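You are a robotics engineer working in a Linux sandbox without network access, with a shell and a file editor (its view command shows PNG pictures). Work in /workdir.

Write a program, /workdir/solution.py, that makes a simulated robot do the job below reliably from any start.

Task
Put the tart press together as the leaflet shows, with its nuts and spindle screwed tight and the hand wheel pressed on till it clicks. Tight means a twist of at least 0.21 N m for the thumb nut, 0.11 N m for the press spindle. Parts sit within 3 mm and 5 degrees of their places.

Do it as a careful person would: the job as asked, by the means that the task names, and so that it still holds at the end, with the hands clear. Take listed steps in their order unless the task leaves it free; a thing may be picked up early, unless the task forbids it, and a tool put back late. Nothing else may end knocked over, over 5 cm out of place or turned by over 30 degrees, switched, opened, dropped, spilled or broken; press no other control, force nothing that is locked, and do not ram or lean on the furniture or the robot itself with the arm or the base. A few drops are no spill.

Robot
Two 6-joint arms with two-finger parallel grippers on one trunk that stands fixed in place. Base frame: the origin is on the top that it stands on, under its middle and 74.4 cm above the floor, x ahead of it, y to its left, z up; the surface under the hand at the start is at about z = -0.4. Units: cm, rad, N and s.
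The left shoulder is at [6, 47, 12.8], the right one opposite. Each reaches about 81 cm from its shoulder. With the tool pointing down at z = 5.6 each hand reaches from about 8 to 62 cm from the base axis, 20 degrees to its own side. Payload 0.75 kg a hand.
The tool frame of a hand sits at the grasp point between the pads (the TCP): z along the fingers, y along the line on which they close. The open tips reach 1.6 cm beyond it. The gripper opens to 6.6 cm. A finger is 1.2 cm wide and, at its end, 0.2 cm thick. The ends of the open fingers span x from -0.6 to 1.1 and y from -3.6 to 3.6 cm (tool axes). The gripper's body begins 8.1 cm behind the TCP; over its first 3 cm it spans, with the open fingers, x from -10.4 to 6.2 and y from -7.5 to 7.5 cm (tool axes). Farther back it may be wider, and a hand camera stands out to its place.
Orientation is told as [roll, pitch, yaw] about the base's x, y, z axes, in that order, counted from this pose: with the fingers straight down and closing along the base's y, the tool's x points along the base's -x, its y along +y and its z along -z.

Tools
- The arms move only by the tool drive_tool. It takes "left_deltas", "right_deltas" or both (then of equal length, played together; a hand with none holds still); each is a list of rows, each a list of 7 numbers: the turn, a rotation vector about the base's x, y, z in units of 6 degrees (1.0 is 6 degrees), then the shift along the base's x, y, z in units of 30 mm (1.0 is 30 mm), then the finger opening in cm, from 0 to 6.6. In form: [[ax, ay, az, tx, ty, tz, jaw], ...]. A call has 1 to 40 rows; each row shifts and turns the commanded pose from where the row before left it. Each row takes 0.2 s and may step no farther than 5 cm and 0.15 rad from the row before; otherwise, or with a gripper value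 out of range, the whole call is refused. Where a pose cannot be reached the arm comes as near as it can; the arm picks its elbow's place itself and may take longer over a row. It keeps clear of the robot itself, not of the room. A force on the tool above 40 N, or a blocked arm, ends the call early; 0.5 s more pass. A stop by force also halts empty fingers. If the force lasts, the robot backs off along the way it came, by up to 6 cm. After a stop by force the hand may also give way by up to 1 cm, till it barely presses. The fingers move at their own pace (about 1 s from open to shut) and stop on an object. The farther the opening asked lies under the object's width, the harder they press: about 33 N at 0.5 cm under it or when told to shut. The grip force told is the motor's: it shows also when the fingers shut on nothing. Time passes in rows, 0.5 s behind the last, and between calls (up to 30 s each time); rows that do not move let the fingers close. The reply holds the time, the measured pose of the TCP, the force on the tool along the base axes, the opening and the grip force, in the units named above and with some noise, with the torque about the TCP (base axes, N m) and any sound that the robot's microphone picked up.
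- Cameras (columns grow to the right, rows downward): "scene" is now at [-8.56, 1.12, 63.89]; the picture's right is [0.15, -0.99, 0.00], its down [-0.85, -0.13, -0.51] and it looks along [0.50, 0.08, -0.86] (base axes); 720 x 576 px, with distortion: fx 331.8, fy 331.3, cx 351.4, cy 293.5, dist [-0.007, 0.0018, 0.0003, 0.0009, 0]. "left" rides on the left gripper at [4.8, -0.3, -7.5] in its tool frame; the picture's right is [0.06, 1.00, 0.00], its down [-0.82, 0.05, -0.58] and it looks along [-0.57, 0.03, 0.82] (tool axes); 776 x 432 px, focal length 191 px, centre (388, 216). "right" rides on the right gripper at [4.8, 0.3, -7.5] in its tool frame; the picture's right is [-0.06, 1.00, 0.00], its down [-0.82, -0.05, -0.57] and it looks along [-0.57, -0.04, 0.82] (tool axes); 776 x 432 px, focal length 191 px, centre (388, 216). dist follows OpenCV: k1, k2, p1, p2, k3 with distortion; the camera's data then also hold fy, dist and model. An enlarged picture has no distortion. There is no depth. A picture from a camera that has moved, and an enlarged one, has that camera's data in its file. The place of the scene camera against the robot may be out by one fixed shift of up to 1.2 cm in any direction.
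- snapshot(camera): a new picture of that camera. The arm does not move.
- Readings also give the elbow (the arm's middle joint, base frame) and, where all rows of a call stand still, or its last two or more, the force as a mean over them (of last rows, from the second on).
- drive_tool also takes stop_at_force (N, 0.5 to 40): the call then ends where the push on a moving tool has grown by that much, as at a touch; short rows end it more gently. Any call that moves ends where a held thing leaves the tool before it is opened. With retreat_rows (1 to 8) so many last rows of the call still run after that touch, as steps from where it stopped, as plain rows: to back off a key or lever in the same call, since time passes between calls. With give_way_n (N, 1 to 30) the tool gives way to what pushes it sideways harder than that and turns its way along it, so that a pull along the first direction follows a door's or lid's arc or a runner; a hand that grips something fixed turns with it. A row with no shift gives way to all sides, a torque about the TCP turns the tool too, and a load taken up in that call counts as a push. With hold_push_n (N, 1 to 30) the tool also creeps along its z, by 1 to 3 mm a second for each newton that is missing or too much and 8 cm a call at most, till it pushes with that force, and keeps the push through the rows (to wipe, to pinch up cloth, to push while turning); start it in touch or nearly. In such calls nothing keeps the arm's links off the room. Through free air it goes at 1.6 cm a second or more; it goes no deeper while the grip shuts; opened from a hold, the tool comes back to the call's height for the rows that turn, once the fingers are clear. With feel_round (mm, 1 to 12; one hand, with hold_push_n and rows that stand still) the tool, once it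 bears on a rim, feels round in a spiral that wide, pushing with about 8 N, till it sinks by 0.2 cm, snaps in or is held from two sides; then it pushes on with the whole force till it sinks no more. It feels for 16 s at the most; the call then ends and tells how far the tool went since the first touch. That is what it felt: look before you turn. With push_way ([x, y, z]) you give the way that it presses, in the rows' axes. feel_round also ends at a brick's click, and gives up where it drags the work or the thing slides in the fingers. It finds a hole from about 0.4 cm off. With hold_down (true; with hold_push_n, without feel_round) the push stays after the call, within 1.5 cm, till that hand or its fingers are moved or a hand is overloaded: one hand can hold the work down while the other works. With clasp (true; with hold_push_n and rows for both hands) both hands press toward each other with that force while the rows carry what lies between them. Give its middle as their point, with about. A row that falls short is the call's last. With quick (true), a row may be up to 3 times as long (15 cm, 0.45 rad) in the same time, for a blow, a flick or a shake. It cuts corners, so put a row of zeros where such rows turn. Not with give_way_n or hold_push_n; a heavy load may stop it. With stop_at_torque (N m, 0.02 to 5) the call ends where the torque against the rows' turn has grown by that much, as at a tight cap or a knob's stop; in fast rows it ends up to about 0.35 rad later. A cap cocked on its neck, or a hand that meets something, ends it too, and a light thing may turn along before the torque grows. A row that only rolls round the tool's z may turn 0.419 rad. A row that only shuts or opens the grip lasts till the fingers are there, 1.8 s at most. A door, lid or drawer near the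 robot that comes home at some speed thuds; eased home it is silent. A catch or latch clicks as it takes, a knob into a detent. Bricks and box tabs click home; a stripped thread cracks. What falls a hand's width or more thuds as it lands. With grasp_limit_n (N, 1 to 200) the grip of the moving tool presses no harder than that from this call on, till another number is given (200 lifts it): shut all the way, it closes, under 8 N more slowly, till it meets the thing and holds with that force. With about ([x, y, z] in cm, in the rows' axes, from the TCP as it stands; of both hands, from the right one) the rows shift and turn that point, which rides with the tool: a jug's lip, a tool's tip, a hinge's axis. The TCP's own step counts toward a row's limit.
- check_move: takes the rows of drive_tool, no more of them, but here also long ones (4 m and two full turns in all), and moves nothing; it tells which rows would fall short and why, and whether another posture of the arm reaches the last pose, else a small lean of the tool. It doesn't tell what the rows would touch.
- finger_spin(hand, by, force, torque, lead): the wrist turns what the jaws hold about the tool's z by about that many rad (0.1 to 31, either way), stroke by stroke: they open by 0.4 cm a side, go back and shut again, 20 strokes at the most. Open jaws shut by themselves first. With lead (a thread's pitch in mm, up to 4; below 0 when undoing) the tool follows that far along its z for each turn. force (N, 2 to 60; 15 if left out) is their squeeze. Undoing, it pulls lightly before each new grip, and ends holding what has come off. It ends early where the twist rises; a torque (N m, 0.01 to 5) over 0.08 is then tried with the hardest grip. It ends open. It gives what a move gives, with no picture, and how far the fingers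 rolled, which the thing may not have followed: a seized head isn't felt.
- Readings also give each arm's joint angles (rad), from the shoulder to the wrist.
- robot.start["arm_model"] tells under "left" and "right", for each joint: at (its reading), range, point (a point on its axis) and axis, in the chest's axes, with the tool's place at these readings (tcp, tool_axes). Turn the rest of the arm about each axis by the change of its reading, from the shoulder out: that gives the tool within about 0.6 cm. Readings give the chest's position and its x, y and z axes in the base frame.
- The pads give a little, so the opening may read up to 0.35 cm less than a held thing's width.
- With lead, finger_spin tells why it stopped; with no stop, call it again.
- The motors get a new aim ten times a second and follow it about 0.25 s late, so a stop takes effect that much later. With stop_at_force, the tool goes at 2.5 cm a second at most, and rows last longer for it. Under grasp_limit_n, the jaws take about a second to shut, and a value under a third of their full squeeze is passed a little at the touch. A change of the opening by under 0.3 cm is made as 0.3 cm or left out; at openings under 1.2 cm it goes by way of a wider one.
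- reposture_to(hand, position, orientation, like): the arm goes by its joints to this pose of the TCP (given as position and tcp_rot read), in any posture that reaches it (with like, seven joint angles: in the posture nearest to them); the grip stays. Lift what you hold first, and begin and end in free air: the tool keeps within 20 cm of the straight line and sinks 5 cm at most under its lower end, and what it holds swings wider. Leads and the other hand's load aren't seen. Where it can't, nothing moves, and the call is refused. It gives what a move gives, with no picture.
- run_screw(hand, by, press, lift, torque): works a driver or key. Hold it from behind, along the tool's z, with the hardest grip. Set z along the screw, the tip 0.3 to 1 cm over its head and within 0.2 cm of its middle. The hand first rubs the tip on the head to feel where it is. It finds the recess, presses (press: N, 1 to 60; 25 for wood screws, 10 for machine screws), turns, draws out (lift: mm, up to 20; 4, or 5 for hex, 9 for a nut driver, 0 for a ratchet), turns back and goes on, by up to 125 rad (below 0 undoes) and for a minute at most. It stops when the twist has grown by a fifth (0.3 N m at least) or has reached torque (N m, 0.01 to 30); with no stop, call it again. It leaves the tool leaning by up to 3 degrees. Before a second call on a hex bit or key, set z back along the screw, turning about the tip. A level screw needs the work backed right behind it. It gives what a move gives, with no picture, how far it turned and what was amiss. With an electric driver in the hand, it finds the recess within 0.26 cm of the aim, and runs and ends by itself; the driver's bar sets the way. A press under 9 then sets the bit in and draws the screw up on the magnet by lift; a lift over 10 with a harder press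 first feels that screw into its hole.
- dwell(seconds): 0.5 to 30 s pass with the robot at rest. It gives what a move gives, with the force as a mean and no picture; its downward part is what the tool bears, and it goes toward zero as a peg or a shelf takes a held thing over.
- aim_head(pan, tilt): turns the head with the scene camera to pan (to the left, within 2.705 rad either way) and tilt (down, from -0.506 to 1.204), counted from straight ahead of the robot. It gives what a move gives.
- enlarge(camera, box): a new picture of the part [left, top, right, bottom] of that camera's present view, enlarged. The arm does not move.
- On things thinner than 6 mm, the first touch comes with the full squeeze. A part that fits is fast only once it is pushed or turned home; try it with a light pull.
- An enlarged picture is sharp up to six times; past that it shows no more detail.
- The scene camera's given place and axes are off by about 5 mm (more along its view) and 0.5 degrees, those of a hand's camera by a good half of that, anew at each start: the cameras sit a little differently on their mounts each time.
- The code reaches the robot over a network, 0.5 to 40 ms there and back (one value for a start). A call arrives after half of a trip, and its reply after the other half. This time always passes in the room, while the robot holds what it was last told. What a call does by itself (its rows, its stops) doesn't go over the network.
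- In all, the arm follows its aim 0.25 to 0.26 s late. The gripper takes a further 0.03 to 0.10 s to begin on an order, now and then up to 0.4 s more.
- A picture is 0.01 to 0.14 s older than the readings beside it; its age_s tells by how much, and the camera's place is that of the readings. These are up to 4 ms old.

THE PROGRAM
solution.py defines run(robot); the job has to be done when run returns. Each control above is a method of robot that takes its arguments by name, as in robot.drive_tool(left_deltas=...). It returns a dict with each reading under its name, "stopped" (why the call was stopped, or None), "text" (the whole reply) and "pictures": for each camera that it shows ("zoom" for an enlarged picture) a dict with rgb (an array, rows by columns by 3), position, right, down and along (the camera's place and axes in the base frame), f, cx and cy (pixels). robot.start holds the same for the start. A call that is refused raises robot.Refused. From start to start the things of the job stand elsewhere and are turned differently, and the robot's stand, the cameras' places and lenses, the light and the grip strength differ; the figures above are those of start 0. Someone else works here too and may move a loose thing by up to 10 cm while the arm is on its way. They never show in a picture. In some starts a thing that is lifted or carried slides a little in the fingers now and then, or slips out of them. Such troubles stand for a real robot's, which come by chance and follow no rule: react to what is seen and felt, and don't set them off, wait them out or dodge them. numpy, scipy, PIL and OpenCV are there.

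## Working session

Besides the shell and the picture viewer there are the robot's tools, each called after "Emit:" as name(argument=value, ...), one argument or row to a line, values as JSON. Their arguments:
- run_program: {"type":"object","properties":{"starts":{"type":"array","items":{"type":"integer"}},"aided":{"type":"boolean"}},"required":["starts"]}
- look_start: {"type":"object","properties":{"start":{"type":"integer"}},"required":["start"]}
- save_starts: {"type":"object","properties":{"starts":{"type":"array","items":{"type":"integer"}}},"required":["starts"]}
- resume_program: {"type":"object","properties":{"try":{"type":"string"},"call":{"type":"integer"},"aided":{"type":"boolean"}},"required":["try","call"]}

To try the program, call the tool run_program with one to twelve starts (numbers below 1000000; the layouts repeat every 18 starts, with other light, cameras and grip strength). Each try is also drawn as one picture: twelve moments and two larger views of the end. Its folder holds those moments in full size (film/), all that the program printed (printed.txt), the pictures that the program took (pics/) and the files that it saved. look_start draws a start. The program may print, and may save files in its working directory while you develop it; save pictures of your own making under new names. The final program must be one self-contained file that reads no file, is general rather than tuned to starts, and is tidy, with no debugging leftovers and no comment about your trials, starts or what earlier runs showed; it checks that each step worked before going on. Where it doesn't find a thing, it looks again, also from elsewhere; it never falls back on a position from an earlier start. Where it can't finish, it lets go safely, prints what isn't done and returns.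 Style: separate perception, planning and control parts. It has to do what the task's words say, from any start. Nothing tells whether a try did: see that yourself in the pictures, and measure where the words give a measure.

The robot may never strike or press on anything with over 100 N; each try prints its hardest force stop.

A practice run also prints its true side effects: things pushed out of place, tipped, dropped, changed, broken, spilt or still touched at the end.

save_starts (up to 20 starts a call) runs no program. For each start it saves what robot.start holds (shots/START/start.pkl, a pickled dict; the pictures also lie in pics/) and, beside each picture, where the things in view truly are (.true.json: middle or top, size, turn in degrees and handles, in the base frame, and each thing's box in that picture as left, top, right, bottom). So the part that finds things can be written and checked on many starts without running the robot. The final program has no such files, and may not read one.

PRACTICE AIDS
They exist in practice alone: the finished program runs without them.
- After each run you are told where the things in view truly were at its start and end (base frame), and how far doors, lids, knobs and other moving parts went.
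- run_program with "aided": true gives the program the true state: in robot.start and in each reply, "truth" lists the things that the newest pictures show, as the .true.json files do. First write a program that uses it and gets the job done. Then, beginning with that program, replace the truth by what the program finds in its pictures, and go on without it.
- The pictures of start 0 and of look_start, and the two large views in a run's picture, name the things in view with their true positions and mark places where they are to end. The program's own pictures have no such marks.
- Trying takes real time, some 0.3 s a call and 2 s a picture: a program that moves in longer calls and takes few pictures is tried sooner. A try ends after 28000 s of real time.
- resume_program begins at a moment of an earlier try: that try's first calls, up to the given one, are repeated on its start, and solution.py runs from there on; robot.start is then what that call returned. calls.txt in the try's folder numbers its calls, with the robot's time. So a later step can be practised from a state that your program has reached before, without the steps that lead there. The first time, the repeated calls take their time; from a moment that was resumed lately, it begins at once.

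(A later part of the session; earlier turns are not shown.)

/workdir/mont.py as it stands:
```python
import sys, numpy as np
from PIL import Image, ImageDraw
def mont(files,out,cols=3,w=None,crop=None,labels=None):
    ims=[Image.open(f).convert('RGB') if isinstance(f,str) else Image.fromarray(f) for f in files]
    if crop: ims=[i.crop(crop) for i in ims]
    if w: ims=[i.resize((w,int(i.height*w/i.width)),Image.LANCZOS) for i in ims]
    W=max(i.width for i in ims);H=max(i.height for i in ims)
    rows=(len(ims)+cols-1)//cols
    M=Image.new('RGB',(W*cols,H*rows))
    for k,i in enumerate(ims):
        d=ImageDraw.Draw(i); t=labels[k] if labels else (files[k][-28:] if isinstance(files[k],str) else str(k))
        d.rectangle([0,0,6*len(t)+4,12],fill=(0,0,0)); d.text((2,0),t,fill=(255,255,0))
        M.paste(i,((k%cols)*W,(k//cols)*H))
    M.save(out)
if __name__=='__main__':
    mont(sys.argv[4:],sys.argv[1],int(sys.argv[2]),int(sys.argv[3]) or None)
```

```bash
kill -- -$(cat /tmp/bash_jobs.1000/92583929ff0b/pid); cd /workdir; cat src/d_arm.py src/e_picture.py src/f_world.py
```

```text
def about_y(angle):
    c, s = np.cos(angle), np.sin(angle)
    return np.array([[c, 0, s], [0, 1, 0], [-s, 0, c]])


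def about_z(angle):
    c, s = np.cos(angle), np.sin(angle)
    return np.array([[c, -s, 0], [s, c, 0], [0, 0, 1]])


class Arm:
    """The kinematics of one arm.  Both arms count their six angles the same way."""

    def __init__(self, start, hand):
        model = start["arm_model"][hand]
        points = np.array(model["point"]) + start["chest position"]
        self.shoulder = points[1]
        upper, fore = points[3] - points[1], points[5] - points[3]
        self.upper, self.fore = np.linalg.norm(upper), np.linalg.norm(fore)
        self.tool = np.linalg.norm(np.array(model["tcp"]) - model["point"][5])
        self.kink = model["at"][3] - angle_between(upper, fore)
        self.limits = np.array(model["range"])[[0, 1, 3, 4, 5, 6]]

    def links(self, angles):
        """The tool's pose, and a point on each joint's axis with that axis."""
        waist = about_z(angles[0])
        forearm = waist @ about_y(angles[1] + angles[2]) @ about_z(angles[3])
        tool = forearm @ about_y(angles[4]) @ about_z(angles[5])
        elbow = self.shoulder + self.upper * waist @ about_y(angles[1] + self.kink)[:, 2]
        wrist = elbow + self.fore * forearm[:, 2]
        points = np.array([self.shoulder, self.shoulder, elbow, wrist, wrist, wrist])
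        axes = np.array([UP, waist[:, 1], waist[:, 1], forearm[:, 2], forearm[:, 1], tool[:, 2]])
        return pose(wrist + self.tool * tool[:, 2], tool), points, axes

    def forward(self, angles):
        return self.links(angles)[0]

    def jacobian(self, angles):
        tool, points, axes = self.links(angles)
        return np.vstack([np.cross(axes, tool[:3, 3] - points).T, axes.T])

    def solve(self, tool):
        """The angles for a pose of the tool, elbow up and wrist bent; None beyond reach."""
        wrist = tool[:3, 3] - self.tool * tool[:3, 2] - self.shoulder
        cosine = (wrist @ wrist - self.upper ** 2 - self.fore ** 2) / (2 * self.upper * self.fore)
        if abs(cosine) >= 1:
            return None
        bend, waist = np.arccos(cosine), np.arctan2(wrist[1], wrist[0])
        lean = (np.arctan2(np.hypot(wrist[0], wrist[1]), wrist[2])
                - np.arctan2(self.fore * np.sin(bend), self.upper + self.fore * cosine))
        rest = (about_z(waist) @ about_y(lean + bend)).T @ tool[:3, :3]
        return np.array([waist, lean - self.kink, bend + self.kink, np.arctan2(rest[1, 2], rest[0, 2]),
                         np.arccos(np.clip(rest[2, 2], -1, 1)), np.arctan2(rest[2, 1], -rest[2, 0])])


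class TrueArm:
    """An arm whose foot, joints and tool are off by known errors.  Angles are those that the motors tell."""

    def __init__(self, arm, foot, joint_errors, wobble):
        self.arm, self.foot, self.joint_errors, self.wobble = arm, foot, joint_errors, wobble
        self.shoulder = carried(foot, arm.shoulder)

    def forward(self, angles):
        return self.foot @ self.arm.forward(angles + self.joint_errors(angles)) @ self.wobble

    def joints(self, angles):
        return carried(self.foot, self.arm.links(angles + self.joint_errors(angles))[1])

    def solve(self, tool):
        true = self.arm.solve(inverse(self.foot) @ tool @ inverse(self.wobble))
        return None if true is None else true - self.joint_errors(true - self.joint_errors(true))


def read_tool(reply, hand):
    """The tool's pose as the motors tell it."""
    return pose(reply[hand + "_position"], Rotation.from_euler("xyz", reply[hand + "_tcp_rot"]).as_matrix() @ FINGERS_DOWN)


# ======================================================================
# Perception: pictures
# ======================================================================

class Picture:
    """A picture without distortion, and where its camera is said to be."""

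    def __init__(self, camera, data):
        self.camera, self.rgb, self.focal = camera, np.asarray(data["rgb"], np.uint8), float(data["f"])
        self.centre = np.array([data["cx"], data["cy"]]) - 0.5
        self.size = np.array(self.rgb.shape[1::-1])
        u, _, v = np.linalg.svd(np.array([data["right"], data["down"], data["along"]]).T)
        self.stated = pose(data["position"], u @ v)
        self.covered = np.zeros(self.rgb.shape[:2], np.uint8)

    def tones(self):
        """The smoothed colours, with more contrast in the dark."""
        return cv2.GaussianBlur(np.sqrt(self.rgb.astype(np.float32) + 12) * 20, (0, 0), 0.7)

    def grain(self):
        steps = np.linalg.norm(self.tones[::5, 2::5][:, :self.size[0] // 5] - self.tones[::5, 1::5][:, :self.size[0] // 5],
                               axis=2)
        return max(float(np.median(steps)), 0.8)

    def pixels(self, points):
        """Where points, given in the camera's axes, are in the picture."""
        return self.centre + self.focal * points[..., :2] / np.maximum(points[..., 2:], 0.3)

    def rays(self, pixels):
        flat = (np.asarray(pixels, float) - self.centre) / self.focal
        return np.concatenate([flat, np.ones_like(flat[..., :1])], -1)

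    def cells(self, pixels):
        """Row and column of pixels, and whether these show the scene rather than the robot."""
        whole = np.rint(pixels).astype(np.int32)
        column, row = np.clip(whole[..., 0], 2, self.size[0] - 3), np.clip(whole[..., 1], 2, self.size[1] - 3)
        return row, column, (column == whole[..., 0]) & (row == whole[..., 1]) & (self.covered[row, column] == 0)

    def cover(self, corners, margin):
        """Marks a convex piece of the robot, given in the camera's axes."""
        if corners[:, 2].max() > 0.3:
            hull = cv2.convexHull(np.clip(self.pixels(corners), -2e4, 2e4).astype(np.int32))
            cv2.fillConvexPoly(self.covered, hull, 1)
            cv2.polylines(self.covered, [hull], True, 1, max(1, int(2 * margin * self.focal)))

    def edges_across(self, pixels, normals, reach, any_slant):
        """The clearest edges along each normal: their offsets in pixels and their strengths from 0 to 1."""
        steps = np.arange(-reach - 1, reach + 1.1, 0.5)
        lines = pixels[:, None] + steps[:, None] * normals[:, None]
        aside = 1.3 * normals[:, None, ::-1] * (1, -1)
        left, middle, right = (cv2.remap(self.tones, (lines + side * aside).astype(np.float32), None, cv2.INTER_CUBIC,
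                                         borderMode=cv2.BORDER_REPLICATE) for side in (-1, 0, 1))
        mean = (left + middle + right) / 3
        across = np.linalg.norm(mean[:, 2:] - mean[:, :-2], axis=2)
        along = np.linalg.norm(right - left, axis=2)[:, 2:-2] / 2.6
        before, peak, after = across[:, :-2], across[:, 1:-1], across[:, 2:]
        clear = np.maximum(peak / self.grain - 1.6, 0)
        slant = np.where(any_slant, 1.3, 0.55)[:, None]
        strengths = ((peak >= before) & (peak > after) & (along < slant * peak + self.grain)) * clear / (clear + 3)
        offsets = steps[2:-2] + 0.25 * (before - after) / np.minimum(before - 2 * peak + after, -1e-3)
        best = np.argsort(-strengths / (1 + (steps[2:-2] / reach) ** 2), axis=1)[:, :4]
        return np.take_along_axis(offsets, best, 1), np.take_along_axis(strengths, best, 1)

    def edge_layers(self, slack):
        """For eight directions: how clear an edge of that direction lies within slack pixels."""
        best = np.zeros(self.rgb.shape[:2] + (3,), np.float32)
        for channel in cv2.split(self.tones):
            dx, dy = (cv2.Sobel(channel, -1, i, 1 - i, scale=0.125) for i in (1, 0))
            best += cv2.merge([dx * dx + dy * dy, dx * dx - dy * dy, 2 * dx * dy])
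        slope = np.sqrt(best[..., 0])
        clear = np.maximum((slope - 0.8 * cv2.blur(slope, (7, 7))) / self.grain - 0.8, 0)
        strength = (255 * clear / (clear + 1.5)).astype(np.uint8)
        direction = (cv2.phase(best[..., 1].copy(), best[..., 2].copy()) * 4 / np.pi).astype(np.uint8) % 8
        return np.stack([cv2.blur(cv2.dilate(strength * ((direction == i) | (direction == (i - 1) % 8)), disc(slack)),
                                  (slack | 1, slack | 1)) for i in range(8)])


def disc(radius):
    return cv2.getStructuringElement(cv2.MORPH_ELLIPSE, (2 * radius + 1, 2 * radius + 1))


def joined(tiles):
    """The data of one picture, pieced together from enlargements of the same view."""
    focal = min(tile["f"] for tile in tiles)
    corners = np.array([(np.array(corner) - (tile["cx"], tile["cy"])) * focal / tile["f"]
                        for tile in tiles for corner in ((0, 0), tile["rgb"].shape[1::-1])])
    centre = -corners.min(0)
    size = tuple(int(n) for n in corners.max(0) + centre)
    rgb = np.zeros(size[::-1] + (3,), np.uint8)
    for tile in tiles:
        scale = focal / tile["f"]
        shift = centre - 0.5 - scale * (np.array([tile["cx"], tile["cy"]]) - 0.5)
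        cv2.warpAffine(np.asarray(tile["rgb"], np.uint8), np.c_[scale * np.eye(2), shift], size, rgb,
                       cv2.INTER_CUBIC, cv2.BORDER_TRANSPARENT)
    return dict(tiles[0], rgb=rgb, f=focal, cx=centre[0], cy=centre[1])


def layer_of(normals):
    return np.rint(np.arctan2(normals[..., 1], normals[..., 0]) * 8 / np.pi).astype(int) % 8


class Outline:
    """The edges of one body that a picture should show, and how they move when the body is nudged."""

    def __init__(self, picture, seen, edges):
        points = carried(seen, edges[:, :3])
        self.pixels = picture.pixels(points)
        tangents = unit(picture.pixels(carried(seen, edges[:, :3] + 0.01 * edges[:, 3:6])) - self.pixels)
        self.normals = tangents[:, ::-1] * (-1, 1)
        scale = picture.focal / points[:, 2]
        self.weights, self.rough = edges[:, 9], edges[:, 10] > 0
        self.blur = np.sqrt(0.4 ** 2 + (edges[:, 10] ** 2 + 0.008 ** 2) * scale ** 2)
        lens = np.zeros((len(points), 2, 3))
        lens[:, 0, 0] = lens[:, 1, 1] = 1
        lens[:, :, 2] = -points[:, :2] / points[:, 2:]
        lens = scale[:, None, None] * lens @ seen[:3, :3]
        self.flow = np.concatenate([lens, np.cross(edges[:, None, :3], lens)], 2)
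        slopes = np.einsum("ni,nij->nj", self.normals, self.flow)
        swelling = np.sign((slopes[:, :3] * edges[:, 6:9]).sum(1)) * (self.weights == 1) * self.blur
        self.slopes = np.column_stack([slopes, swelling])
        self.offsets = self.strengths = None

    def probe(self, picture, reach):
        self.offsets, self.strengths = picture.edges_across(self.pixels, self.normals,
                                                            int(reach + 2 * self.blur.max()), self.rough)

    def clearness(self, change):
        """How clear and how close the edges met after a change are, from 0 to 1."""
        misses = (self.offsets - (self.slopes @ change)[:, None]) / (self.blur[:, None] + 0.4)
        return float(np.average((self.strengths * np.exp(-misses ** 2 / 2)).max(1), weights=self.weights))

    def pull(self, change, doubt):
        """After a change (twist and swelling): the normal equations of the fit, and the share of edges met."""
        misses = self.offsets - (self.slopes @ change)[:, None]
        variance = (1.5 * self.blur) ** 2 + doubt ** 2
        odds = self.strengths * np.exp(-misses ** 2 / (2 * variance[:, None]))
        odds /= odds.sum(1, keepdims=True) + 0.06
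        weights = self.weights * min(1.0, 50 / self.weights.sum()) / (self.blur ** 2 + doubt ** 2)
        return (self.slopes.T * (weights * odds.sum(1)) @ self.slopes, self.slopes.T @ (weights * (odds * misses).sum(1)),
                float(np.average(odds.sum(1), weights=self.weights)))


# ======================================================================
# Perception: where things, hands and cameras truly are
# ======================================================================

class Linked:
    """A pose, and how its twist depends on the world's unknowns."""

    def __init__(self, frame, slopes):
        self.pose, self.slopes = frame, slopes

    def then(self, step):
        return Linked(self.pose @ step, adjoint(inverse(step)) @ self.slopes)

    def seen_from(self, other):
        step = inverse(other.pose) @ self.pose
        return Linked(step, self.slopes - adjoint(inverse(step)) @ other.slopes)


class Thing:
    """A part of the kit.  Its holder is the table (None), a hand's name or the press's base."""

    def __init__(self, kind, slot):
        self.kind, self.shape, self.slot = kind, SHAPES[kind], slot
        self.holder, self.local, self.known = None, np.eye(4), False


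class World:
    """One Kalman filter over the poses of all things and the errors of arms and cameras.

    Its axes are those of the base frame, but the table's top is at z = 0.
    """

    WOBBLE = np.array([0.05, 0.05, 0.05, 0.002, 0.002, 0.002])
    SEEN = 0.45

    def __init__(self, start):
        self.arms = {hand: Arm(start, hand) for hand in HANDS}
        self.angles = {hand: self.arms[hand].solve(read_tool(start, hand)) for hand in HANDS}
        self.openings = {hand: start[hand + "_grip_width"] for hand in HANDS}
        self.mounts = {hand: inverse(read_tool(start, hand)) @ Picture(hand, start["pictures"][hand]).stated
                       for hand in HANDS}
        spreads = {"stand": (0, 0, 0.8, 0, 0, 0), "head": (0.7, 0.7, 0.7, 0, 0, 0),
                   ("mount", "scene"): (0.4, 0.4, 0.7, 0.008, 0.008, 0.008)}
        for hand in HANDS:
            spreads["foot", hand] = (0.3, 0.3, 0.3, 0.005, 0.005, 0)
            spreads["offsets", hand] = np.radians([1.0, 1.2, 1.2, 3.0, 2.0, 2.5])
            spreads["sag", hand] = np.radians([0.1, 0.6, 0.6, 0.5, 0.5, 0.1])
            spreads["wobble", hand] = self.WOBBLE
            spreads["mount", hand] = (0.18, 0.18, 0.28, 0.005, 0.005, 0.005)
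        kinds = [kind for kind, count in COUNTS.items() for _ in range(count)]
        slots = [slice(6 * i, 6 * i + 6) for i in range(len(spreads) + len(kinds))]
        self.slots = dict(zip(spreads, slots))
        self.things = [Thing(kind, slot) for kind, slot in zip(kinds, slots[len(spreads):])]
        self.base, self.block = self.of_kind("base")[0], self.of_kind("block")[0]
        self.covariance = np.diag(np.r_[np.concatenate(list(spreads.values())), np.zeros(6 * len(kinds))] ** 2)
        self.mean = np.zeros(len(self.covariance))

    def of_kind(self, kind):
        return [thing for thing in self.things if thing.kind == kind]

    def known(self):
        return [thing for thing in self.things if thing.known]

    # ---- poses

    def _table(self):
        return Linked(np.eye(4), np.zeros((6, len(self.mean))))

    def _erring(self, linked, slot):
        result = linked.then(nudged(np.eye(4), self.mean[slot]))
        result.slopes[:, slot] += np.eye(6)
        return result

    def _stand(self):
        return self._erring(self._table().then(pose(0.5 * UP)), self.slots["stand"])

    def _foot(self, hand):
        shoulder = self.arms[hand].shoulder
        return self._erring(self._stand().then(pose(shoulder)), self.slots["foot", hand]).then(pose(-shoulder))

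    def _loads(self, hand, angles):
        """For each joint, a measure of the lever that gravity has on it."""
        tool, points, axes = self.arms[hand].links(angles)
        levers = (np.cross(UP, carried(tool, (0, 0, -10)) - points) * axes).sum(1) / (1, 40, 30, 10, 10, 1)
        return np.r_[angles[0], levers[1:5], angles[5]]

    def _joint_errors(self, hand, angles):
        return self.mean[self.slots["offsets", hand]] + self.mean[self.slots["sag", hand]] * self._loads(hand, angles)

    def _tool(self, hand, angles):
        true = angles + self._joint_errors(hand, angles)
        frame = self.arms[hand].forward(true)
        result = self._foot(hand).then(frame)
        slopes = (frame[:3, :3].T @ self.arms[hand].jacobian(true).reshape(2, 3, 6)).reshape(6, 6)
        result.slopes[:, self.slots["offsets", hand]] += slopes
        result.slopes[:, self.slots["sag", hand]] += slopes * self._loads(hand, angles)
        return self._erring(result, self.slots["wobble", hand])

    def _camera(self, picture):
        if picture.camera == "scene":
            stated = self._erring(self._stand(), self.slots["head"]).then(picture.stated)
        else:
            stated = self._tool(picture.camera, self.angles[picture.camera]).then(self.mounts[picture.camera])
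        return self._erring(stated, self.slots["mount", picture.camera])

    def _link(self, body):
        if body is None:
            return self._table()
        if body in HANDS:
            return self._tool(body, self.angles[body])
        return self._erring(self._link(body.holder).then(body.local), body.slot)

    def pose(self, body):
        """The pose of a thing, or of a hand's tool."""
        return self._link(body).pose

    def camera(self, picture):
        return self._camera(picture).pose

    def foot(self, hand):
        return self._foot(hand).pose

    def kinematics(self, hand):
        """The arm with its errors as they are now known."""
        return TrueArm(self.arms[hand], self.foot(hand), functools.partial(self._joint_errors, hand),
                       nudged(np.eye(4), self.mean[self.slots["wobble", hand]]))

    def doubt(self, body, other=None):
        """The standard deviations of one body's twist as seen from another."""
        slopes = self._link(body).seen_from(self._link(other)).slopes
        return np.sqrt(np.maximum(np.diag(slopes @ self.covariance @ slopes.T), 0))

    # ---- events

    def arm_moved(self, hand, angles, opening):
        kept = np.exp(-np.abs(angles - self.angles[hand]).sum())
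        slot = self.slots["wobble", hand]
        self.mean[slot] *= kept
        self.covariance[slot] *= kept
        self.covariance[:, slot] *= kept
        self.covariance[slot, slot] += np.diag(self.WOBBLE ** 2 * (1 - kept ** 2))
        self.angles[hand], self.openings[hand] = angles, opening

    def put(self, thing, holder, frame, spread):
        """Starts afresh on a thing that is believed to be at the given pose."""
        thing.local, thing.holder, thing.known = inverse(self.pose(holder)) @ frame, holder, True
        self.mean[thing.slot] = self.covariance[thing.slot] = self.covariance[:, thing.slot] = 0
        self.loosen(thing, spread)

    def loosen(self, thing, spread):
        """Allows that a thing has shifted and turned by so much, in its holder's axes."""
        axes = np.kron(np.eye(2), thing.local[:3, :3])
        self.covariance[thing.slot, thing.slot] += axes.T @ np.diag(np.square(spread)) @ axes

    # ---- pictures

    def robot_pieces(self, hand):
        """The corners of convex pieces that enclose an arm."""
        tool = self.pose(hand)
        shoulder, _, elbow, wrist = self.kinematics(hand).joints(self.angles[hand])[:4]
        return ([carried(tool, box_corners(*box)) for box in BODY_BOXES]
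                + [beam_corners(shoulder, elbow, 3.0), beam_corners(elbow, wrist, 3.5),
                   box_corners((-6.5, -6.5, -10), (6.5, 6.5, 3)) + shoulder])

    def cover_robot(self, picture):
        back = inverse(self.camera(picture))
        for box in TRUNK_BOXES:
            picture.cover(carried(back, box_corners(*box)), 0)
        for hand in HANDS:
            pieces = [carried(self.pose(hand), piece) for piece in finger_pieces(self.openings[hand])]
            for piece in pieces + (self.robot_pieces(hand) if hand != picture.camera else []):
                picture.cover(carried(back, piece), 0.012 if hand == picture.camera else 0.006)

    def shown_edges(self, picture, shape, frame, but=None, most=300):
        """The edges of a shape at some pose that the picture can show, and their share of all that face it."""
        camera = self.camera(picture)
        seen = inverse(camera) @ frame
        eye, middle = inverse(seen)[:3, 3], carried(seen, shape.middle)
        leeway = picture.size / 2 + 2 * shape.bound * picture.focal / max(middle[2] - shape.bound, 0.1)
        if middle[2] < -shape.bound or (np.abs(picture.pixels(middle) - picture.size / 2) > leeway).any():
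            return np.zeros((0, 11)), 0.0
        edges = shape.edges(eye, float(np.clip(5 * np.linalg.norm(middle) / picture.focal, 0.02 * shape.bound + 0.06, 1)))
        lifted = edges[:, :3] + 0.05 * edges[:, 6:9]
        facing = ~shape.hides(lifted, eye)
        edges, lifted = edges[facing], carried(frame, lifted[facing])
        points = carried(seen, edges[:, :3])
        shown = picture.cells(picture.pixels(points))[2] & (points[:, 2] > 2.5)
        for other in self.known():
            if other is not but and shown.any():
                back = inverse(self.pose(other))
                shown[shown] = ~other.shape.hides(carried(back, lifted[shown]), carried(back, camera[:3, 3]))
        share = edges[shown, 9].sum() / max(edges[:, 9].sum(), 1)
        edges = edges[shown]
        return edges[np.linspace(0, len(edges) - 1, min(most, len(edges))).astype(int)], share

    def fit_fingers(self, picture):
        """Finds how a hand's camera sits from the fingers in its picture, which must not be covered yet."""
        hand = picture.camera
        return self._fit(picture, {hand: finger_edges(self.openings[hand])}, True)[hand]

    def fit(self, picture, things, search=True, most=10):
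        """Corrects the estimate by a picture.  Tells for each thing in view what share of its edges was met."""
        shown = {thing: self.shown_edges(picture, thing.shape, self.pose(thing), thing)[0] for thing in things}
        ranked = sorted(shown, key=lambda thing: -shown[thing][:, 9].sum())[:most]
        shown = {thing: shown[thing] for thing in ranked if shown[thing][:, 9].sum() >= 8}
        return self._fit(picture, shown, search) if shown else {}

    def _fit(self, picture, shown, search):
        prior, bodies = self.mean.copy(), list(shown)
        parts = [slice(7 * i, 7 * i + 7) for i in range(len(bodies))]
        play = np.concatenate([[0.012] * 3 + [0.012 / (10 if body in HANDS else body.shape.bound)] * 3 + [0.6]
                               for body in bodies]) ** 2
        own, met = np.zeros(len(play)), np.ones(len(bodies))
        rounds = [None] * search + [(4.0, 2.8, 2.0), (1.6, 1.1, 0.7, 0.4, 0.2), (0.3, 0.0, 0.0)]
        for doubts in rounds:
            camera = self._camera(picture)
            links = [self._link(body).seen_from(camera) for body in bodies]
            slopes = np.concatenate([np.pad(link.slopes, ((0, 1), (0, 0))) for link in links])
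            gain = self.covariance @ slopes.T
            spread = slopes @ gain + np.diag(play)
            outlines = [Outline(picture, nudged(link.pose, own[part][:6]), shown[body])
                        for body, link, part in zip(bodies, links, parts)]
            now = slopes @ (self.mean - prior) + own
            drawn = now * (np.arange(len(now)) % 7 < 6)
            if doubts is None:
                pull = coarse_match(picture, outlines, spread)
            else:
                trusted = met >= self.SEEN * (doubts is rounds[-1])
                for outline in outlines:
                    outline.probe(picture, 2 * doubts[0] + 2)
                for doubt in doubts:
                    stiffness, force = np.zeros_like(spread), np.zeros(len(now))
                    for i in np.flatnonzero(trusted):
                        part = parts[i]
                        stiffness[part, part], force[part], met[i] = outlines[i].pull((now - drawn)[part], doubt)
                    softness = np.linalg.inv(np.eye(len(now)) + stiffness @ spread)
                    pull = softness @ (force + stiffness @ now)
                    now = spread @ pull
            self.mean, own = prior + gain @ pull, play * pull
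        self.covariance -= gain @ softness @ stiffness @ gain.T
        self.covariance = (self.covariance + self.covariance.T) / 2
        for thing in self.things:
            thing.local = nudged(thing.local, self.mean[thing.slot])
            self.mean[thing.slot] = 0
        return dict(zip(bodies, met))


def coarse_match(picture, outlines, spread):
    """Tries the three ways in which the outlines may be farthest off.  Gives the best as a pull on the spread."""
    values, vectors = np.linalg.eigh(spread)
    root = vectors * np.sqrt(values)
    flow = np.concatenate([outline.flow @ root[7 * i:7 * i + 6] for i, outline in enumerate(outlines)])
    _, sizes, ways = np.linalg.svd(flow.reshape(-1, len(root)) / np.sqrt(len(flow)), full_matrices=False)
    if sizes[0] < 2.0:
        return np.zeros(len(root))
    step = max(2.0, np.cbrt(np.prod(6.4 * sizes[:3]) / 12000), sizes[0] / 10)
    counts = np.floor(3.2 * sizes[:3] / step)
    grid = np.array(list(itertools.product(*[np.arange(-n, n + 1) * step / size for n, size in zip(counts, sizes)])))
    grid = grid[np.linalg.norm(grid, axis=1) < 3.7]
    some = slice(None, None, 1 + len(flow) // 300)
    pixels, normals, weights = (np.concatenate([getattr(outline, name) for outline in outlines])[some]
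                                for name in ("pixels", "normals", "weights"))
    moves = (flow[some] @ ways[:3].T).astype(np.float32)
    row, column, shown = picture.cells(pixels.astype(np.float32) + np.einsum("nij,gj->gni", moves, grid.astype(np.float32)))
    layers = picture.edge_layers(int(np.clip(max(0.8 * step, np.linalg.norm(sizes[3:])), 2, 7)))
    scores = np.where(shown, layers[layer_of(normals), row, column], 40) @ weights / weights.sum() / 255
    best = grid[np.argmax(scores - 0.006 * (grid ** 2).sum(1))]
    return vectors @ (best @ ways[:3] / np.sqrt(values))
```

```bash
cd /workdir; cat src/h_plan.py src/i_control.py; cat dev/p1.py dev/lib.py
```

```text
# ======================================================================
# Planning
# ======================================================================

# A thing's place; from what height above it the thing comes straight down; how far above it the fingers let go.
Goal = collections.namedtuple("Goal", "pose rise gap")
Choice = collections.namedtuple("Choice", "cost hand tool")
NO_CHOICE = Choice(np.inf, None, None)
PICK_RISE = 3.5
JOINT_LEVERS = np.array([45, 45, 35, 20, 20, 10])


def cheapest(choices):
    return min(choices, key=lambda choice: choice.cost, default=NO_CHOICE)


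def box_points(low, high, spacing):
    return np.array(list(itertools.product(*[np.linspace(a, b, 2 + int((b - a) / spacing)) for a, b in zip(low, high)])))


def box_gaps(beyond):
    """Signed distances from a box, given how far points lie beyond its sides."""
    return np.linalg.norm(np.maximum(beyond, 0), axis=-1) + np.minimum(beyond.max(-1), 0)


def body_gap(points):
    boxes = np.array(BODY_BOXES)[:, :, None]
    return box_gaps(np.maximum(boxes[:, 0] - points, points - boxes[:, 1])).min(initial=np.inf)


def finger_gap(points, narrowest, widest):
    x, y, z = points.T
    back, front, inner, outer = (np.interp(-z, -FINGER_SECTIONS[:, 0], column) for column in FINGER_SECTIONS.T[1:])
    beyond = [np.maximum(back - x, x - front), np.maximum(narrowest / 2 + inner - abs(y), abs(y) - widest / 2 - outer),
              np.maximum(z - FINGER_SECTIONS[0, 0], FINGER_SECTIONS[-1, 0] - z)]
    return box_gaps(np.stack(beyond, 1)).min(initial=np.inf)


class Room:
    """What one arm has to keep clear of, and the ways that it can take."""

    HULL = np.concatenate([box_points(*box, 4.0) for box in BODY_BOXES])
    TRUNK = np.concatenate([box_points(*box, 1.5) for box in TRUNK_BOXES])
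    PEDESTAL = Lathe([(7.0, 0), (7.0, 9), (5.5, 16), (0, 16)]).skin(1.5)
    LEAST_BEND = 0.3

    def __init__(self, world, heights, hand, ignored=()):
        self.hand, self.arm, self.heights = hand, world.kinematics(hand), heights
        self.points = np.concatenate(
            [carried(world.pose(thing), thing.shape.skin) for thing in world.known()
             if thing not in ignored and thing.holder not in HANDS]
            + [self.TRUNK] + [self.PEDESTAL + arm.shoulder * (1, 1, 0) for arm in world.arms.values()])
        self.tree = cKDTree(self.points)
        self.wide_heights = cv2.dilate(heights, disc(3))
        self.limits = world.arms[hand].limits + (0.06, -0.06)
        self.limits[2, 0], self.limits[4, 0] = world.arms[hand].kink + self.LEAST_BEND, 0.3
        self.limits[3] = (-2.2, 2.2)

    def solve(self, tool, margin=0.0):
        angles = self.arm.solve(tool)
        if angles is not None and within(angles, self.limits[:, 0] + margin, self.limits[:, 1] - margin):
            return angles
        return None

    def hand_gap(self, tool, narrowest, widest):
        points = carried(inverse(tool), self.points)
        points = points[within(points, (-14, -10, -19), (9, 10, 4))]
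        hull, tips = carried(tool, self.HULL), carried(tool, np.concatenate(finger_pieces(widest)))
        return min(body_gap(points) - 0.2, finger_gap(points, narrowest, widest),
                   (hull[:, 2] - self.heights[map_index(hull)]).min() - 0.6,
                   (tips[:, 2] - self.heights[map_index(tips)]).min() * 10, 2.0)

    def arm_gap(self, angles):
        shoulder, _, elbow, wrist = self.arm.joints(angles)[:4]
        line = np.concatenate([np.linspace((shoulder + elbow) / 2, elbow, 5), np.linspace(elbow, wrist, 11)])
        return min(self.tree.query(line, distance_upper_bound=8)[0].min() - 3.8,
                   (line[:, 2] - self.wide_heights[map_index(line)]).min() - 3.5,
                   body_gap(carried(inverse(self.arm.forward(angles)), line[:-3])) - 2.6, 2.0)

    def load_gap(self, frame, shape):
        points = carried(frame, shape.skin[::4])
        return min(self.tree.query(points, distance_upper_bound=3)[0].min() - 0.3,
                   (points[:, 2] - self.heights[map_index(points)]).min())

    def cost(self, tool, rise, narrowest, widest):
        """How awkward it is to come straight down to a pose of the tool; infinite if that cannot be done."""
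        ends = [self.solve(tool, 0.04), self.solve(raised(tool, rise), 0.02)]
        if ends[0] is None or ends[1] is None or np.abs(ends[0] - ends[1]).max() > 1.2:
            return np.inf
        gap = self.hand_gap(tool, narrowest, widest)
        if gap < 0.08 or min(self.arm_gap(angles) for angles in ends) < 0.3:
            return np.inf
        margins = np.minimum(np.min(ends, 0) - self.limits[:, 0], self.limits[:, 1] - np.max(ends, 0))
        return (0.3 / max(self.hand_gap(raised(tool, 1.0), narrowest, widest), 0.08) + 0.02 / gap
                + (0.05 / (margins + 0.03)).sum() + 0.1 * abs(ends[0][3]) + 0.03 * abs(ends[0][5]))

    def line(self, start, end):
        """Angles along a straight line between two poses of the tool, as far as it can be followed."""
        twist = twist_between(start, end)
        count = 1 + int(np.linalg.norm(twist * (1, 1, 1, 20, 20, 20)))
        steps = (self.solve(nudged(start, twist * (i + 1) / count), -0.05) for i in range(count))
        return list(itertools.takewhile(lambda angles: angles is not None, steps))

    def posture(self, bearing, reach, height, yaw=0.0, tilt=0.0):
        """A pose of the tool, told from the shoulder."""
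        place = self.arm.shoulder * (1, 1, 0) + about_z(bearing) @ (reach, 0, height)
        return pose(place, about_z(bearing) @ about_y(-tilt) @ about_z(yaw) @ FINGERS_DOWN)

    def route(self, start, end, opening, load=None):
        """A free way between two sets of angles, as the corners of straight lines in the joints."""
        def gap_at(angles):
            tool = self.arm.forward(angles)
            return min(self.hand_gap(tool, opening, opening), self.arm_gap(angles) + 1.0,
                       self.load_gap(tool @ load.local, load.shape) if load else np.inf)

        def ways_out(angles):
            tool = self.arm.forward(angles)
            reach = flat_distance(tool[:3, 3], self.arm.shoulder)
            lifts = [self.solve(raised(tool, height - tool[2, 3])) for height in (14, 22, 29) if height > tool[2, 3] + 1]
            hubs = [self.solve(self.posture(angles[0], hub, height))
                    for hub, height in ((np.clip(reach - 4, 22, 48), 24), (np.clip(reach - 8, 26, 42), 32), (24, 24))]
            lifts = [lift for lift in lifts if lift is not None and np.abs(lift - angles).max() < 2]
            hubs = [np.r_[hub[:5], roll] for hub in hubs if hub is not None for roll in (angles[5], 0)]
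            return ([[angles]] + [[angles, stop] for stop in lifts + hubs]
                    + [[angles, lift, hub] for lift in lifts[-2:] for hub in hubs])

        @functools.lru_cache(maxsize=None)
        def is_free(a, b):
            steps = np.linspace(a, b, 3 + int(np.linalg.norm(np.subtract(a, b) * JOINT_LEVERS) / 2))
            for i in sorted(range(len(steps)), key=lambda i: i % 4):
                needed = min([1.5] + [gap - 0.1 + 0.15 * np.linalg.norm((steps[i] - at) * JOINT_LEVERS)
                                      for at, gap in end_gaps])
                if gap_at(steps[i]) < needed:
                    return False
            return True

        end_gaps = [(angles, gap_at(angles)) for angles in (start, end)]
        routes = [np.array(out + back[::-1]) for out, back in itertools.product(ways_out(start), ways_out(end))]
        for corners in sorted(routes, key=lambda way: np.linalg.norm(np.diff(way, axis=0) * JOINT_LEVERS, axis=1).sum()):
            if all(is_free(tuple(a), tuple(b)) for a, b in zip(corners, corners[1:])):
                return list(corners[1:])
        return None


def openings(kind):
    """The opening of the fingers on a part, and as they come and go."""
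    return GRIPS[kind].width, min(GRIPS[kind].width + 1.3, 6.6)


def spins(shape, frame, step):
    """The turns about its own axis after which a thing offers the same sides to level fingers."""
    if not shape.round:
        return np.array([0, np.pi])
    if abs(frame[2, 2]) < 0.9:
        return np.arctan2(frame[2, 1], frame[2, 0]) + np.array([0, np.pi])
    return np.arange(0, 2 * np.pi, step)


def grasp(kind, frame, tilt, along=0.0):
    """The tool's pose that grips a thing across its y axis, leaning by tilt about that axis."""
    grip = GRIPS[kind]
    pad = np.array([0.0 if kind in SCREWED and tilt == 0 else 0.25, 0, FINGER_SECTIONS[0, 0] - grip.depth])
    tool = frame @ pose((along, 0, grip.height), about_y(tilt) @ FINGERS_DOWN) @ pose(-pad)
    return raised(tool, max(0.0, 0.18 - carried(tool, np.concatenate(finger_pieces(grip.width)))[:, 2].min()))


class Planner:
    """Chooses hands, grasps and stopovers that bring one thing to its goal."""

    FAIR_COST = 2.5

    def __init__(self, world, terrain, thing):
        self.thing, self.heights, self.bare = thing, *terrain
        self.rooms = {hand: Room(world, self.heights, hand, [thing]) for hand in HANDS}

    def taking(self, hand, frame, tilt, along=0.0):
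        kind, shape = self.thing.kind, self.thing.shape
        tools = [grasp(kind, frame @ upright((0, 0, 0), spin), tilt, along) for spin in spins(shape, frame, 0.17)]
        return cheapest(Choice(self.rooms[hand].cost(tool, PICK_RISE, *openings(kind)), hand, tool) for tool in tools)

    def placing(self, hand, held, goal):
        """The best pose of the tool in which to let go of the thing, held as it is."""
        tools = [raised(goal.pose, goal.gap) @ upright((0, 0, 0), spin) @ inverse(held)
                 for spin in spins(self.thing.shape, np.eye(4), 0.085)]
        return cheapest(Choice(self.rooms[hand].cost(tool, goal.rise - goal.gap, *openings(self.thing.kind)), hand, tool)
                        for tool in tools if abs(tool[2, 1]) < 0.3)

    def direct(self, frame, goal, most_tilt, hands=HANDS):
        """The best grasp with which the thing goes from a pose to its goal in one move."""
        best = NO_CHOICE
        for tilt, hand in itertools.product(np.radians([0, 12, -12, 24, -24, 36, -36, 45, -45, 54, -54]), hands):
            if abs(tilt) > most_tilt or 3 * abs(tilt) + 1 > best.cost:
                break
            taking = self.taking(hand, frame, tilt)
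            if taking.cost < best.cost:
                cost = taking.cost + self.placing(hand, inverse(taking.tool) @ frame, goal).cost + 3 * abs(tilt)
                best = cheapest([best, taking._replace(cost=cost)])
        return best

    def spots(self, hand, goal):
        """Free places on the table, first those that lie well for this hand and for the one nearest to the goal."""
        shoulders = [self.rooms[hand].arm.shoulder,
                     min((room.arm.shoulder for room in self.rooms.values()),
                         key=lambda shoulder: flat_distance(shoulder, goal.pose[:3, 3]))]
        free = self.bare.copy()
        free[map_index(self.rooms[hand].points)] = False
        space = cv2.distanceTransform(free.astype(np.uint8), cv2.DIST_L2, 5)
        costs = -2.0 * np.minimum(space, self.thing.shape.radius + 5)
        for shoulder in shoulders:
            costs += np.maximum(np.abs(np.linalg.norm((MAP_CELLS - shoulder)[..., :2], axis=2) - 40) - 7, 0)
        costs[space < min(self.thing.shape.radius, 4) + 2.5] = np.inf
        for _ in range(14):
            best = np.unravel_index(np.argmin(costs), MAP_SIZE)
            if np.isfinite(costs[best]):
                yield MAP_CELLS[best]
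                costs[np.linalg.norm(MAP_CELLS - MAP_CELLS[best], axis=2) < 6] = np.inf

    def stopover(self, hand, held, goal, most_tilt, rest=np.eye(4)):
        """A place on the table where a held thing can be put down and, if upright, taken on to its goal."""
        shape, room = self.thing.shape, self.rooms[hand]
        standing = rest[2, 2] > 0.99
        yaws = [0.0] if shape.round and standing else np.arange(0, np.pi * (2 - standing), np.pi / 6)
        for spot, yaw in itertools.product(self.spots(hand, goal), yaws):
            stop = Goal(upright(spot, yaw) @ rest, PICK_RISE, 0.0)
            skin = carried(stop.pose, shape.skin)
            if (self.bare[map_index(skin)].all() and room.tree.query(skin, distance_upper_bound=2)[0].min() > 1.5
                    and self.placing(hand, held, stop._replace(gap=0.2)).cost < np.inf
                    and (not standing or most_tilt is None or self.direct(stop.pose, goal, most_tilt).cost < np.inf)):
                return stop
        return None

    def indirect(self, frame, goal, most_tilt):
        """A grasp and a stopover that bring the thing nearer to its goal, or nearer to upright."""
        shape = self.thing.shape
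        lean = angle_between(frame[:3, 2], UP)
        tilts = np.radians(np.arange(-180, 180, 9))
        alongs = (0.0,) if shape.round else (0.0, -2.0, 2.0, -4.0, 4.0)
        takings = [(choice.cost + 2 * max(abs(tilt), abs(abs(tilt) - lean)) + 0.5 * abs(along), choice)
                   for tilt, along, hand in itertools.product(tilts[np.abs(np.abs(tilts) - lean) < 1.1], alongs, HANDS)
                   for choice in [self.taking(hand, frame, tilt, along)] if choice.cost < np.inf]
        takings = [choice for _, choice in sorted(takings, key=lambda entry: entry[0])]
        for rest in shape.rests:
            goal_lean = angle_between(rest[:3, 2], UP)
            fitting = [taking for taking in takings
                       if abs(angle_between(-taking.tool[:3, 2], frame[:3, 2]) - goal_lean) < 1.1]
            for taking in fitting[:6] if goal_lean < max(lean - 0.8, 0.1) else []:
                stop = self.stopover(taking.hand, inverse(taking.tool) @ frame, goal, most_tilt, rest)
                if stop:
                    return taking, stop
        return NO_CHOICE, None


# ======================================================================
# Control
# ======================================================================

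class Hand:
    """Drives one arm.  Its joints stick, so each is aimed past its goal by its dead band."""

    DEAD_BAND = np.array([3, 17, 7, 3, 5, 3]) * 1e-3
    SUBSETS = np.array(list(itertools.product((False, True), repeat=6)))[1:]

    def __init__(self, robot, world, name):
        self.robot, self.world, self.name, self.arm = robot, world, name, world.arms[name]
        self.aim, self.jaw = self.angles.copy(), min(self.opening, 6.6)
        self.reply = robot.start

    @property
    def angles(self):
        return self.world.angles[self.name]

    @property
    def opening(self):
        return self.world.openings[self.name]

    @property
    def tool(self):
        return self.world.pose(self.name)

    @property
    def load(self):
        return next((thing for thing in self.world.known() if thing.holder == self.name), None)

    def call(self, control, **arguments):
        self.reply = getattr(self.robot, control)(**arguments)
        for hand in HANDS:
            angles = self.world.arms[hand].solve(read_tool(self.reply, hand))
            if angles is not None:
                self.world.arm_moved(hand, angles, self.reply[hand + "_grip_width"])
        return self.reply

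    def send(self, aims, **options):
        """Plays a row for each set of angles.  Tells why it was stopped, if it was."""
        rows, tools = [], [self.arm.forward(aim) for aim in [self.aim, *aims]]
        for a, b in zip(tools, tools[1:]):
            turn, shift = rotation_vector(b[:3, :3] @ a[:3, :3].T), (b - a)[:3, 3]
            parts = 1 + int(max(np.linalg.norm(turn) / 0.148, np.linalg.norm(shift) / 4.95))
            rows += [[*map(float, np.r_[turn / np.radians(6), shift / 3] / parts), float(self.jaw)]] * parts
        self.aim = np.array(aims[-1])
        for first in range(0, len(rows), 40):
            stopped = self.call("drive_tool", **{self.name + "_deltas": rows[first:first + 40]}, **options)["stopped"]
            if stopped:
                self.aim = self.angles.copy()
                return stopped
        return None

    def follow(self, corners, pace=1.0, free=True, **options):
        """Goes through sets of angles.  In free air, where the joints end up shows where their aim truly is."""
        start = self.angles
        corners = np.array([start, *corners])
        dense = np.concatenate([np.linspace(a, b, 2 + int(np.abs(b - a).max() / 0.05))[1:]
                                for a, b in zip(corners, corners[1:])])
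        dense = np.vstack([start, dense])
        tools = [self.arm.forward(angles) for angles in dense]
        twists = np.array([twist_between(a, b) for a, b in zip(tools, tools[1:])])
        lengths = np.max([np.linalg.norm(twists[:, :3], axis=1) / 4.2, np.linalg.norm(twists[:, 3:], axis=1) / 0.135,
                          np.abs(np.diff(dense, axis=0)).max(1) / 0.16], 0) / pace
        clock = np.r_[0, np.cumsum(lengths + 1e-9)]
        count = int(np.ceil(clock[-1] + min(clock[-1], 1.6)))
        speeds = np.minimum(1, np.minimum(0.5 + 0.5 * np.arange(count), 0.25 + 0.4 * np.arange(count)[::-1]))
        times = np.cumsum(speeds) / speeds.sum() * clock[-1]
        aims, lead, last = [], self.aim - start, start
        for angles in np.array([np.interp(times, clock, column) for column in dense.T]).T:
            moving = np.abs(angles - last) > 3e-4
            lead, last = np.where(moving, self.DEAD_BAND * np.sign(angles - last), lead), np.where(moving, angles, last)
            aims.append(angles + lead)
        stopped = self.send(aims + aims[-1:], **options)
        if stopped and not options:
            raise Setback(f"the {self.name} arm was stopped: {stopped}")
        if free and not stopped:
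            off = np.abs((self.angles - corners[-1]) * JOINT_LEVERS).max()
            if off > 3.0:
                raise Setback(f"the {self.name} arm ended {off:.0f} cm off")
            slid = (np.abs(self.angles - start) > 1e-3) & (np.abs(lead) == self.DEAD_BAND)
            self.aim = self.angles + np.where(slid, lead, np.clip(self.aim - self.angles, -self.DEAD_BAND, self.DEAD_BAND))
        return stopped

    def miss(self, goal, point):
        """How far a point of the tool is from where a goal puts it, and the turn that is left."""
        tool = self.tool
        return np.r_[carried(goal, point) - carried(tool, point), rotation_vector(goal[:3, :3] @ tool[:3, :3].T)]

    def settle(self, goal, point, tolerance, tries=6):
        """Trims the pose in free air, each time with those joints that promise the least error."""
        for _ in range(tries):
            miss = self.miss(goal, point) / tolerance
            if np.abs(miss).max() < 1:
                return True
            slopes = self.arm.jacobian(self.angles)
            slopes[:3] += np.cross(slopes[3:].T, self.tool[:3, :3] @ point).T
            slopes /= tolerance[:, None]
            steps = np.array([np.linalg.solve((slopes * used).T @ (slopes * used) + 300 * np.eye(6), miss @ slopes * used)
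                              for used in self.SUBSETS])
            slack = np.abs(self.DEAD_BAND * np.sign(steps) - (self.aim - self.angles))
            scatter = self.SUBSETS * (5e-4 + 0.1 * slack) * np.linalg.norm(slopes, axis=0)
            self.follow([self.angles + steps[np.argmin(((miss - steps @ slopes.T) ** 2 + scatter ** 2).sum(1))]])
        return bool(np.abs(self.miss(goal, point) / tolerance).max() < 1.5)

    def set_jaw(self, opening, force=200):
        """Moves the fingers, and takes the strain off the joints."""
        self.jaw = opening
        if np.abs((self.aim - self.angles) / self.DEAD_BAND).max() > 1.01:
            self.send([self.angles], grasp_limit_n=force)
        self.send([self.aim] * 2, grasp_limit_n=force)


__name__='x'
exec(open('/workdir/dev/t5.py').read())
for d in sorted(glob.glob(sys.argv[1])):
    s=int(d.split('start')[-1]); w,pic,v,sc=runsurvey(d,s); ter=v.terrain(); t0=time.time(); out=[]
    for st in STEPS:
        for x,t in zip(st.places,w.of_kind(st.kind)):
            goal=Goal(w.pose(w.base)@pose((x,0,st.foot)),st.entry-st.foot+1.5,st.gap)
            if t.known:
                t.local=upright(t.local[:3,3],yaw_of(t.local))
                p=Planner(w,ter,t); c=p.direct(w.pose(t),goal,.45)
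                if c.cost<np.inf: out.append(f'{st.kind}:{c.hand[0]}{np.degrees(np.arccos(min(1,-c.tool[2,2]))):.0f}/{c.cost:.1f}')
                else:
                    c,stop=p.indirect(w.pose(t),goal,.45)
                    out.append(f'{st.kind}:VIA({c.hand[0]}{np.degrees(np.arccos(min(1,-c.tool[2,2]))):.0f} {stop.pose[0,3]:.0f},{stop.pose[1,3]:.0f})' if stop else f'{st.kind}:NONE{w.pose(t)[:2,3].round()}')
            w.put(t,w.base,goal.pose,np.zeros(6))
    print('  ',f'{time.time()-t0:.0f}s',*out)
import os,glob,json,pickle,sys,time
os.environ['OMP_NUM_THREADS']='1';os.environ['OPENBLAS_NUM_THREADS']='1'
for _f in sorted(glob.glob('/workdir/src/*.py')): exec(compile(open(_f).read(),_f,'exec'))
sys.path.insert(0,'/workdir')
from mont import mont
from PIL import Image
np.set_printoptions(suppress=True,linewidth=200,precision=2)
NAMES={'tart press base':'base','centring peg':'peg','cup die':'die'}
def kind_of(n):
    for k,w in (('base','base'),('peg','peg'),('die','die'),('tin','tin'),('spring','spring'),('plate','plate'),('bush','bush'),('bar','bar'),('bridge','bridge'),('punch','punch'),('nut','nut'),('spindle','spindle'),('wheel','wheel'),('block','block')):
        if w in n.split(): return k
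def load(f):
    d=json.load(open(f[:-4]+'.json')); d['rgb']=np.array(Image.open(f).convert('RGB')); return d
def start(s): return pickle.load(open(f'/workdir/shots/{s}/start.pkl','rb'))
def setstate(w,r):
    for h in HANDS: w.arm_moved(h,w.arms[h].solve(read_tool(r,h)),r[h+'_grip_width'])
def draw(w,pic,things=None,met={},scale=1,cover=True):
    im=pic.rgb.copy()
    if cover:
        c=cv2.findContours(pic.covered,cv2.RETR_LIST,cv2.CHAIN_APPROX_SIMPLE)[0]; cv2.drawContours(im,c,-1,(0,160,255),1)
    if scale!=1: im=cv2.resize(im,None,fx=scale,fy=scale,interpolation=cv2.INTER_CUBIC if scale>1 else cv2.INTER_AREA)
    back=inverse(w.camera(pic))
    for t in things or w.known():
        e=w.shown_edges(pic,t.shape,w.pose(t),t)[0]
        if not len(e): continue
        px=(pic.pixels(carried(back@w.pose(t),e[:,:3]))+.5)*scale-.5
        for p,k in zip(px,e[:,9]): cv2.circle(im,tuple(np.rint(p*8).astype(int)),5,(255,0,255) if k==1 else (0,255,255),-1,cv2.LINE_AA,3)
        if t in met: cv2.putText(im,f'{t.kind} {met[t]:.2f}',(int(px[:,0].min()),int(px[:,1].min())-3),0,.42,(0,0,0),3); cv2.putText(im,f'{t.kind} {met[t]:.2f}',(int(px[:,0].min()),int(px[:,1].min())-3),0,.42,(255,255,255),1)
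    return im
def truth_pose(t): return upright([*t['centre'][:2],0],np.radians(t['yaw']))
```

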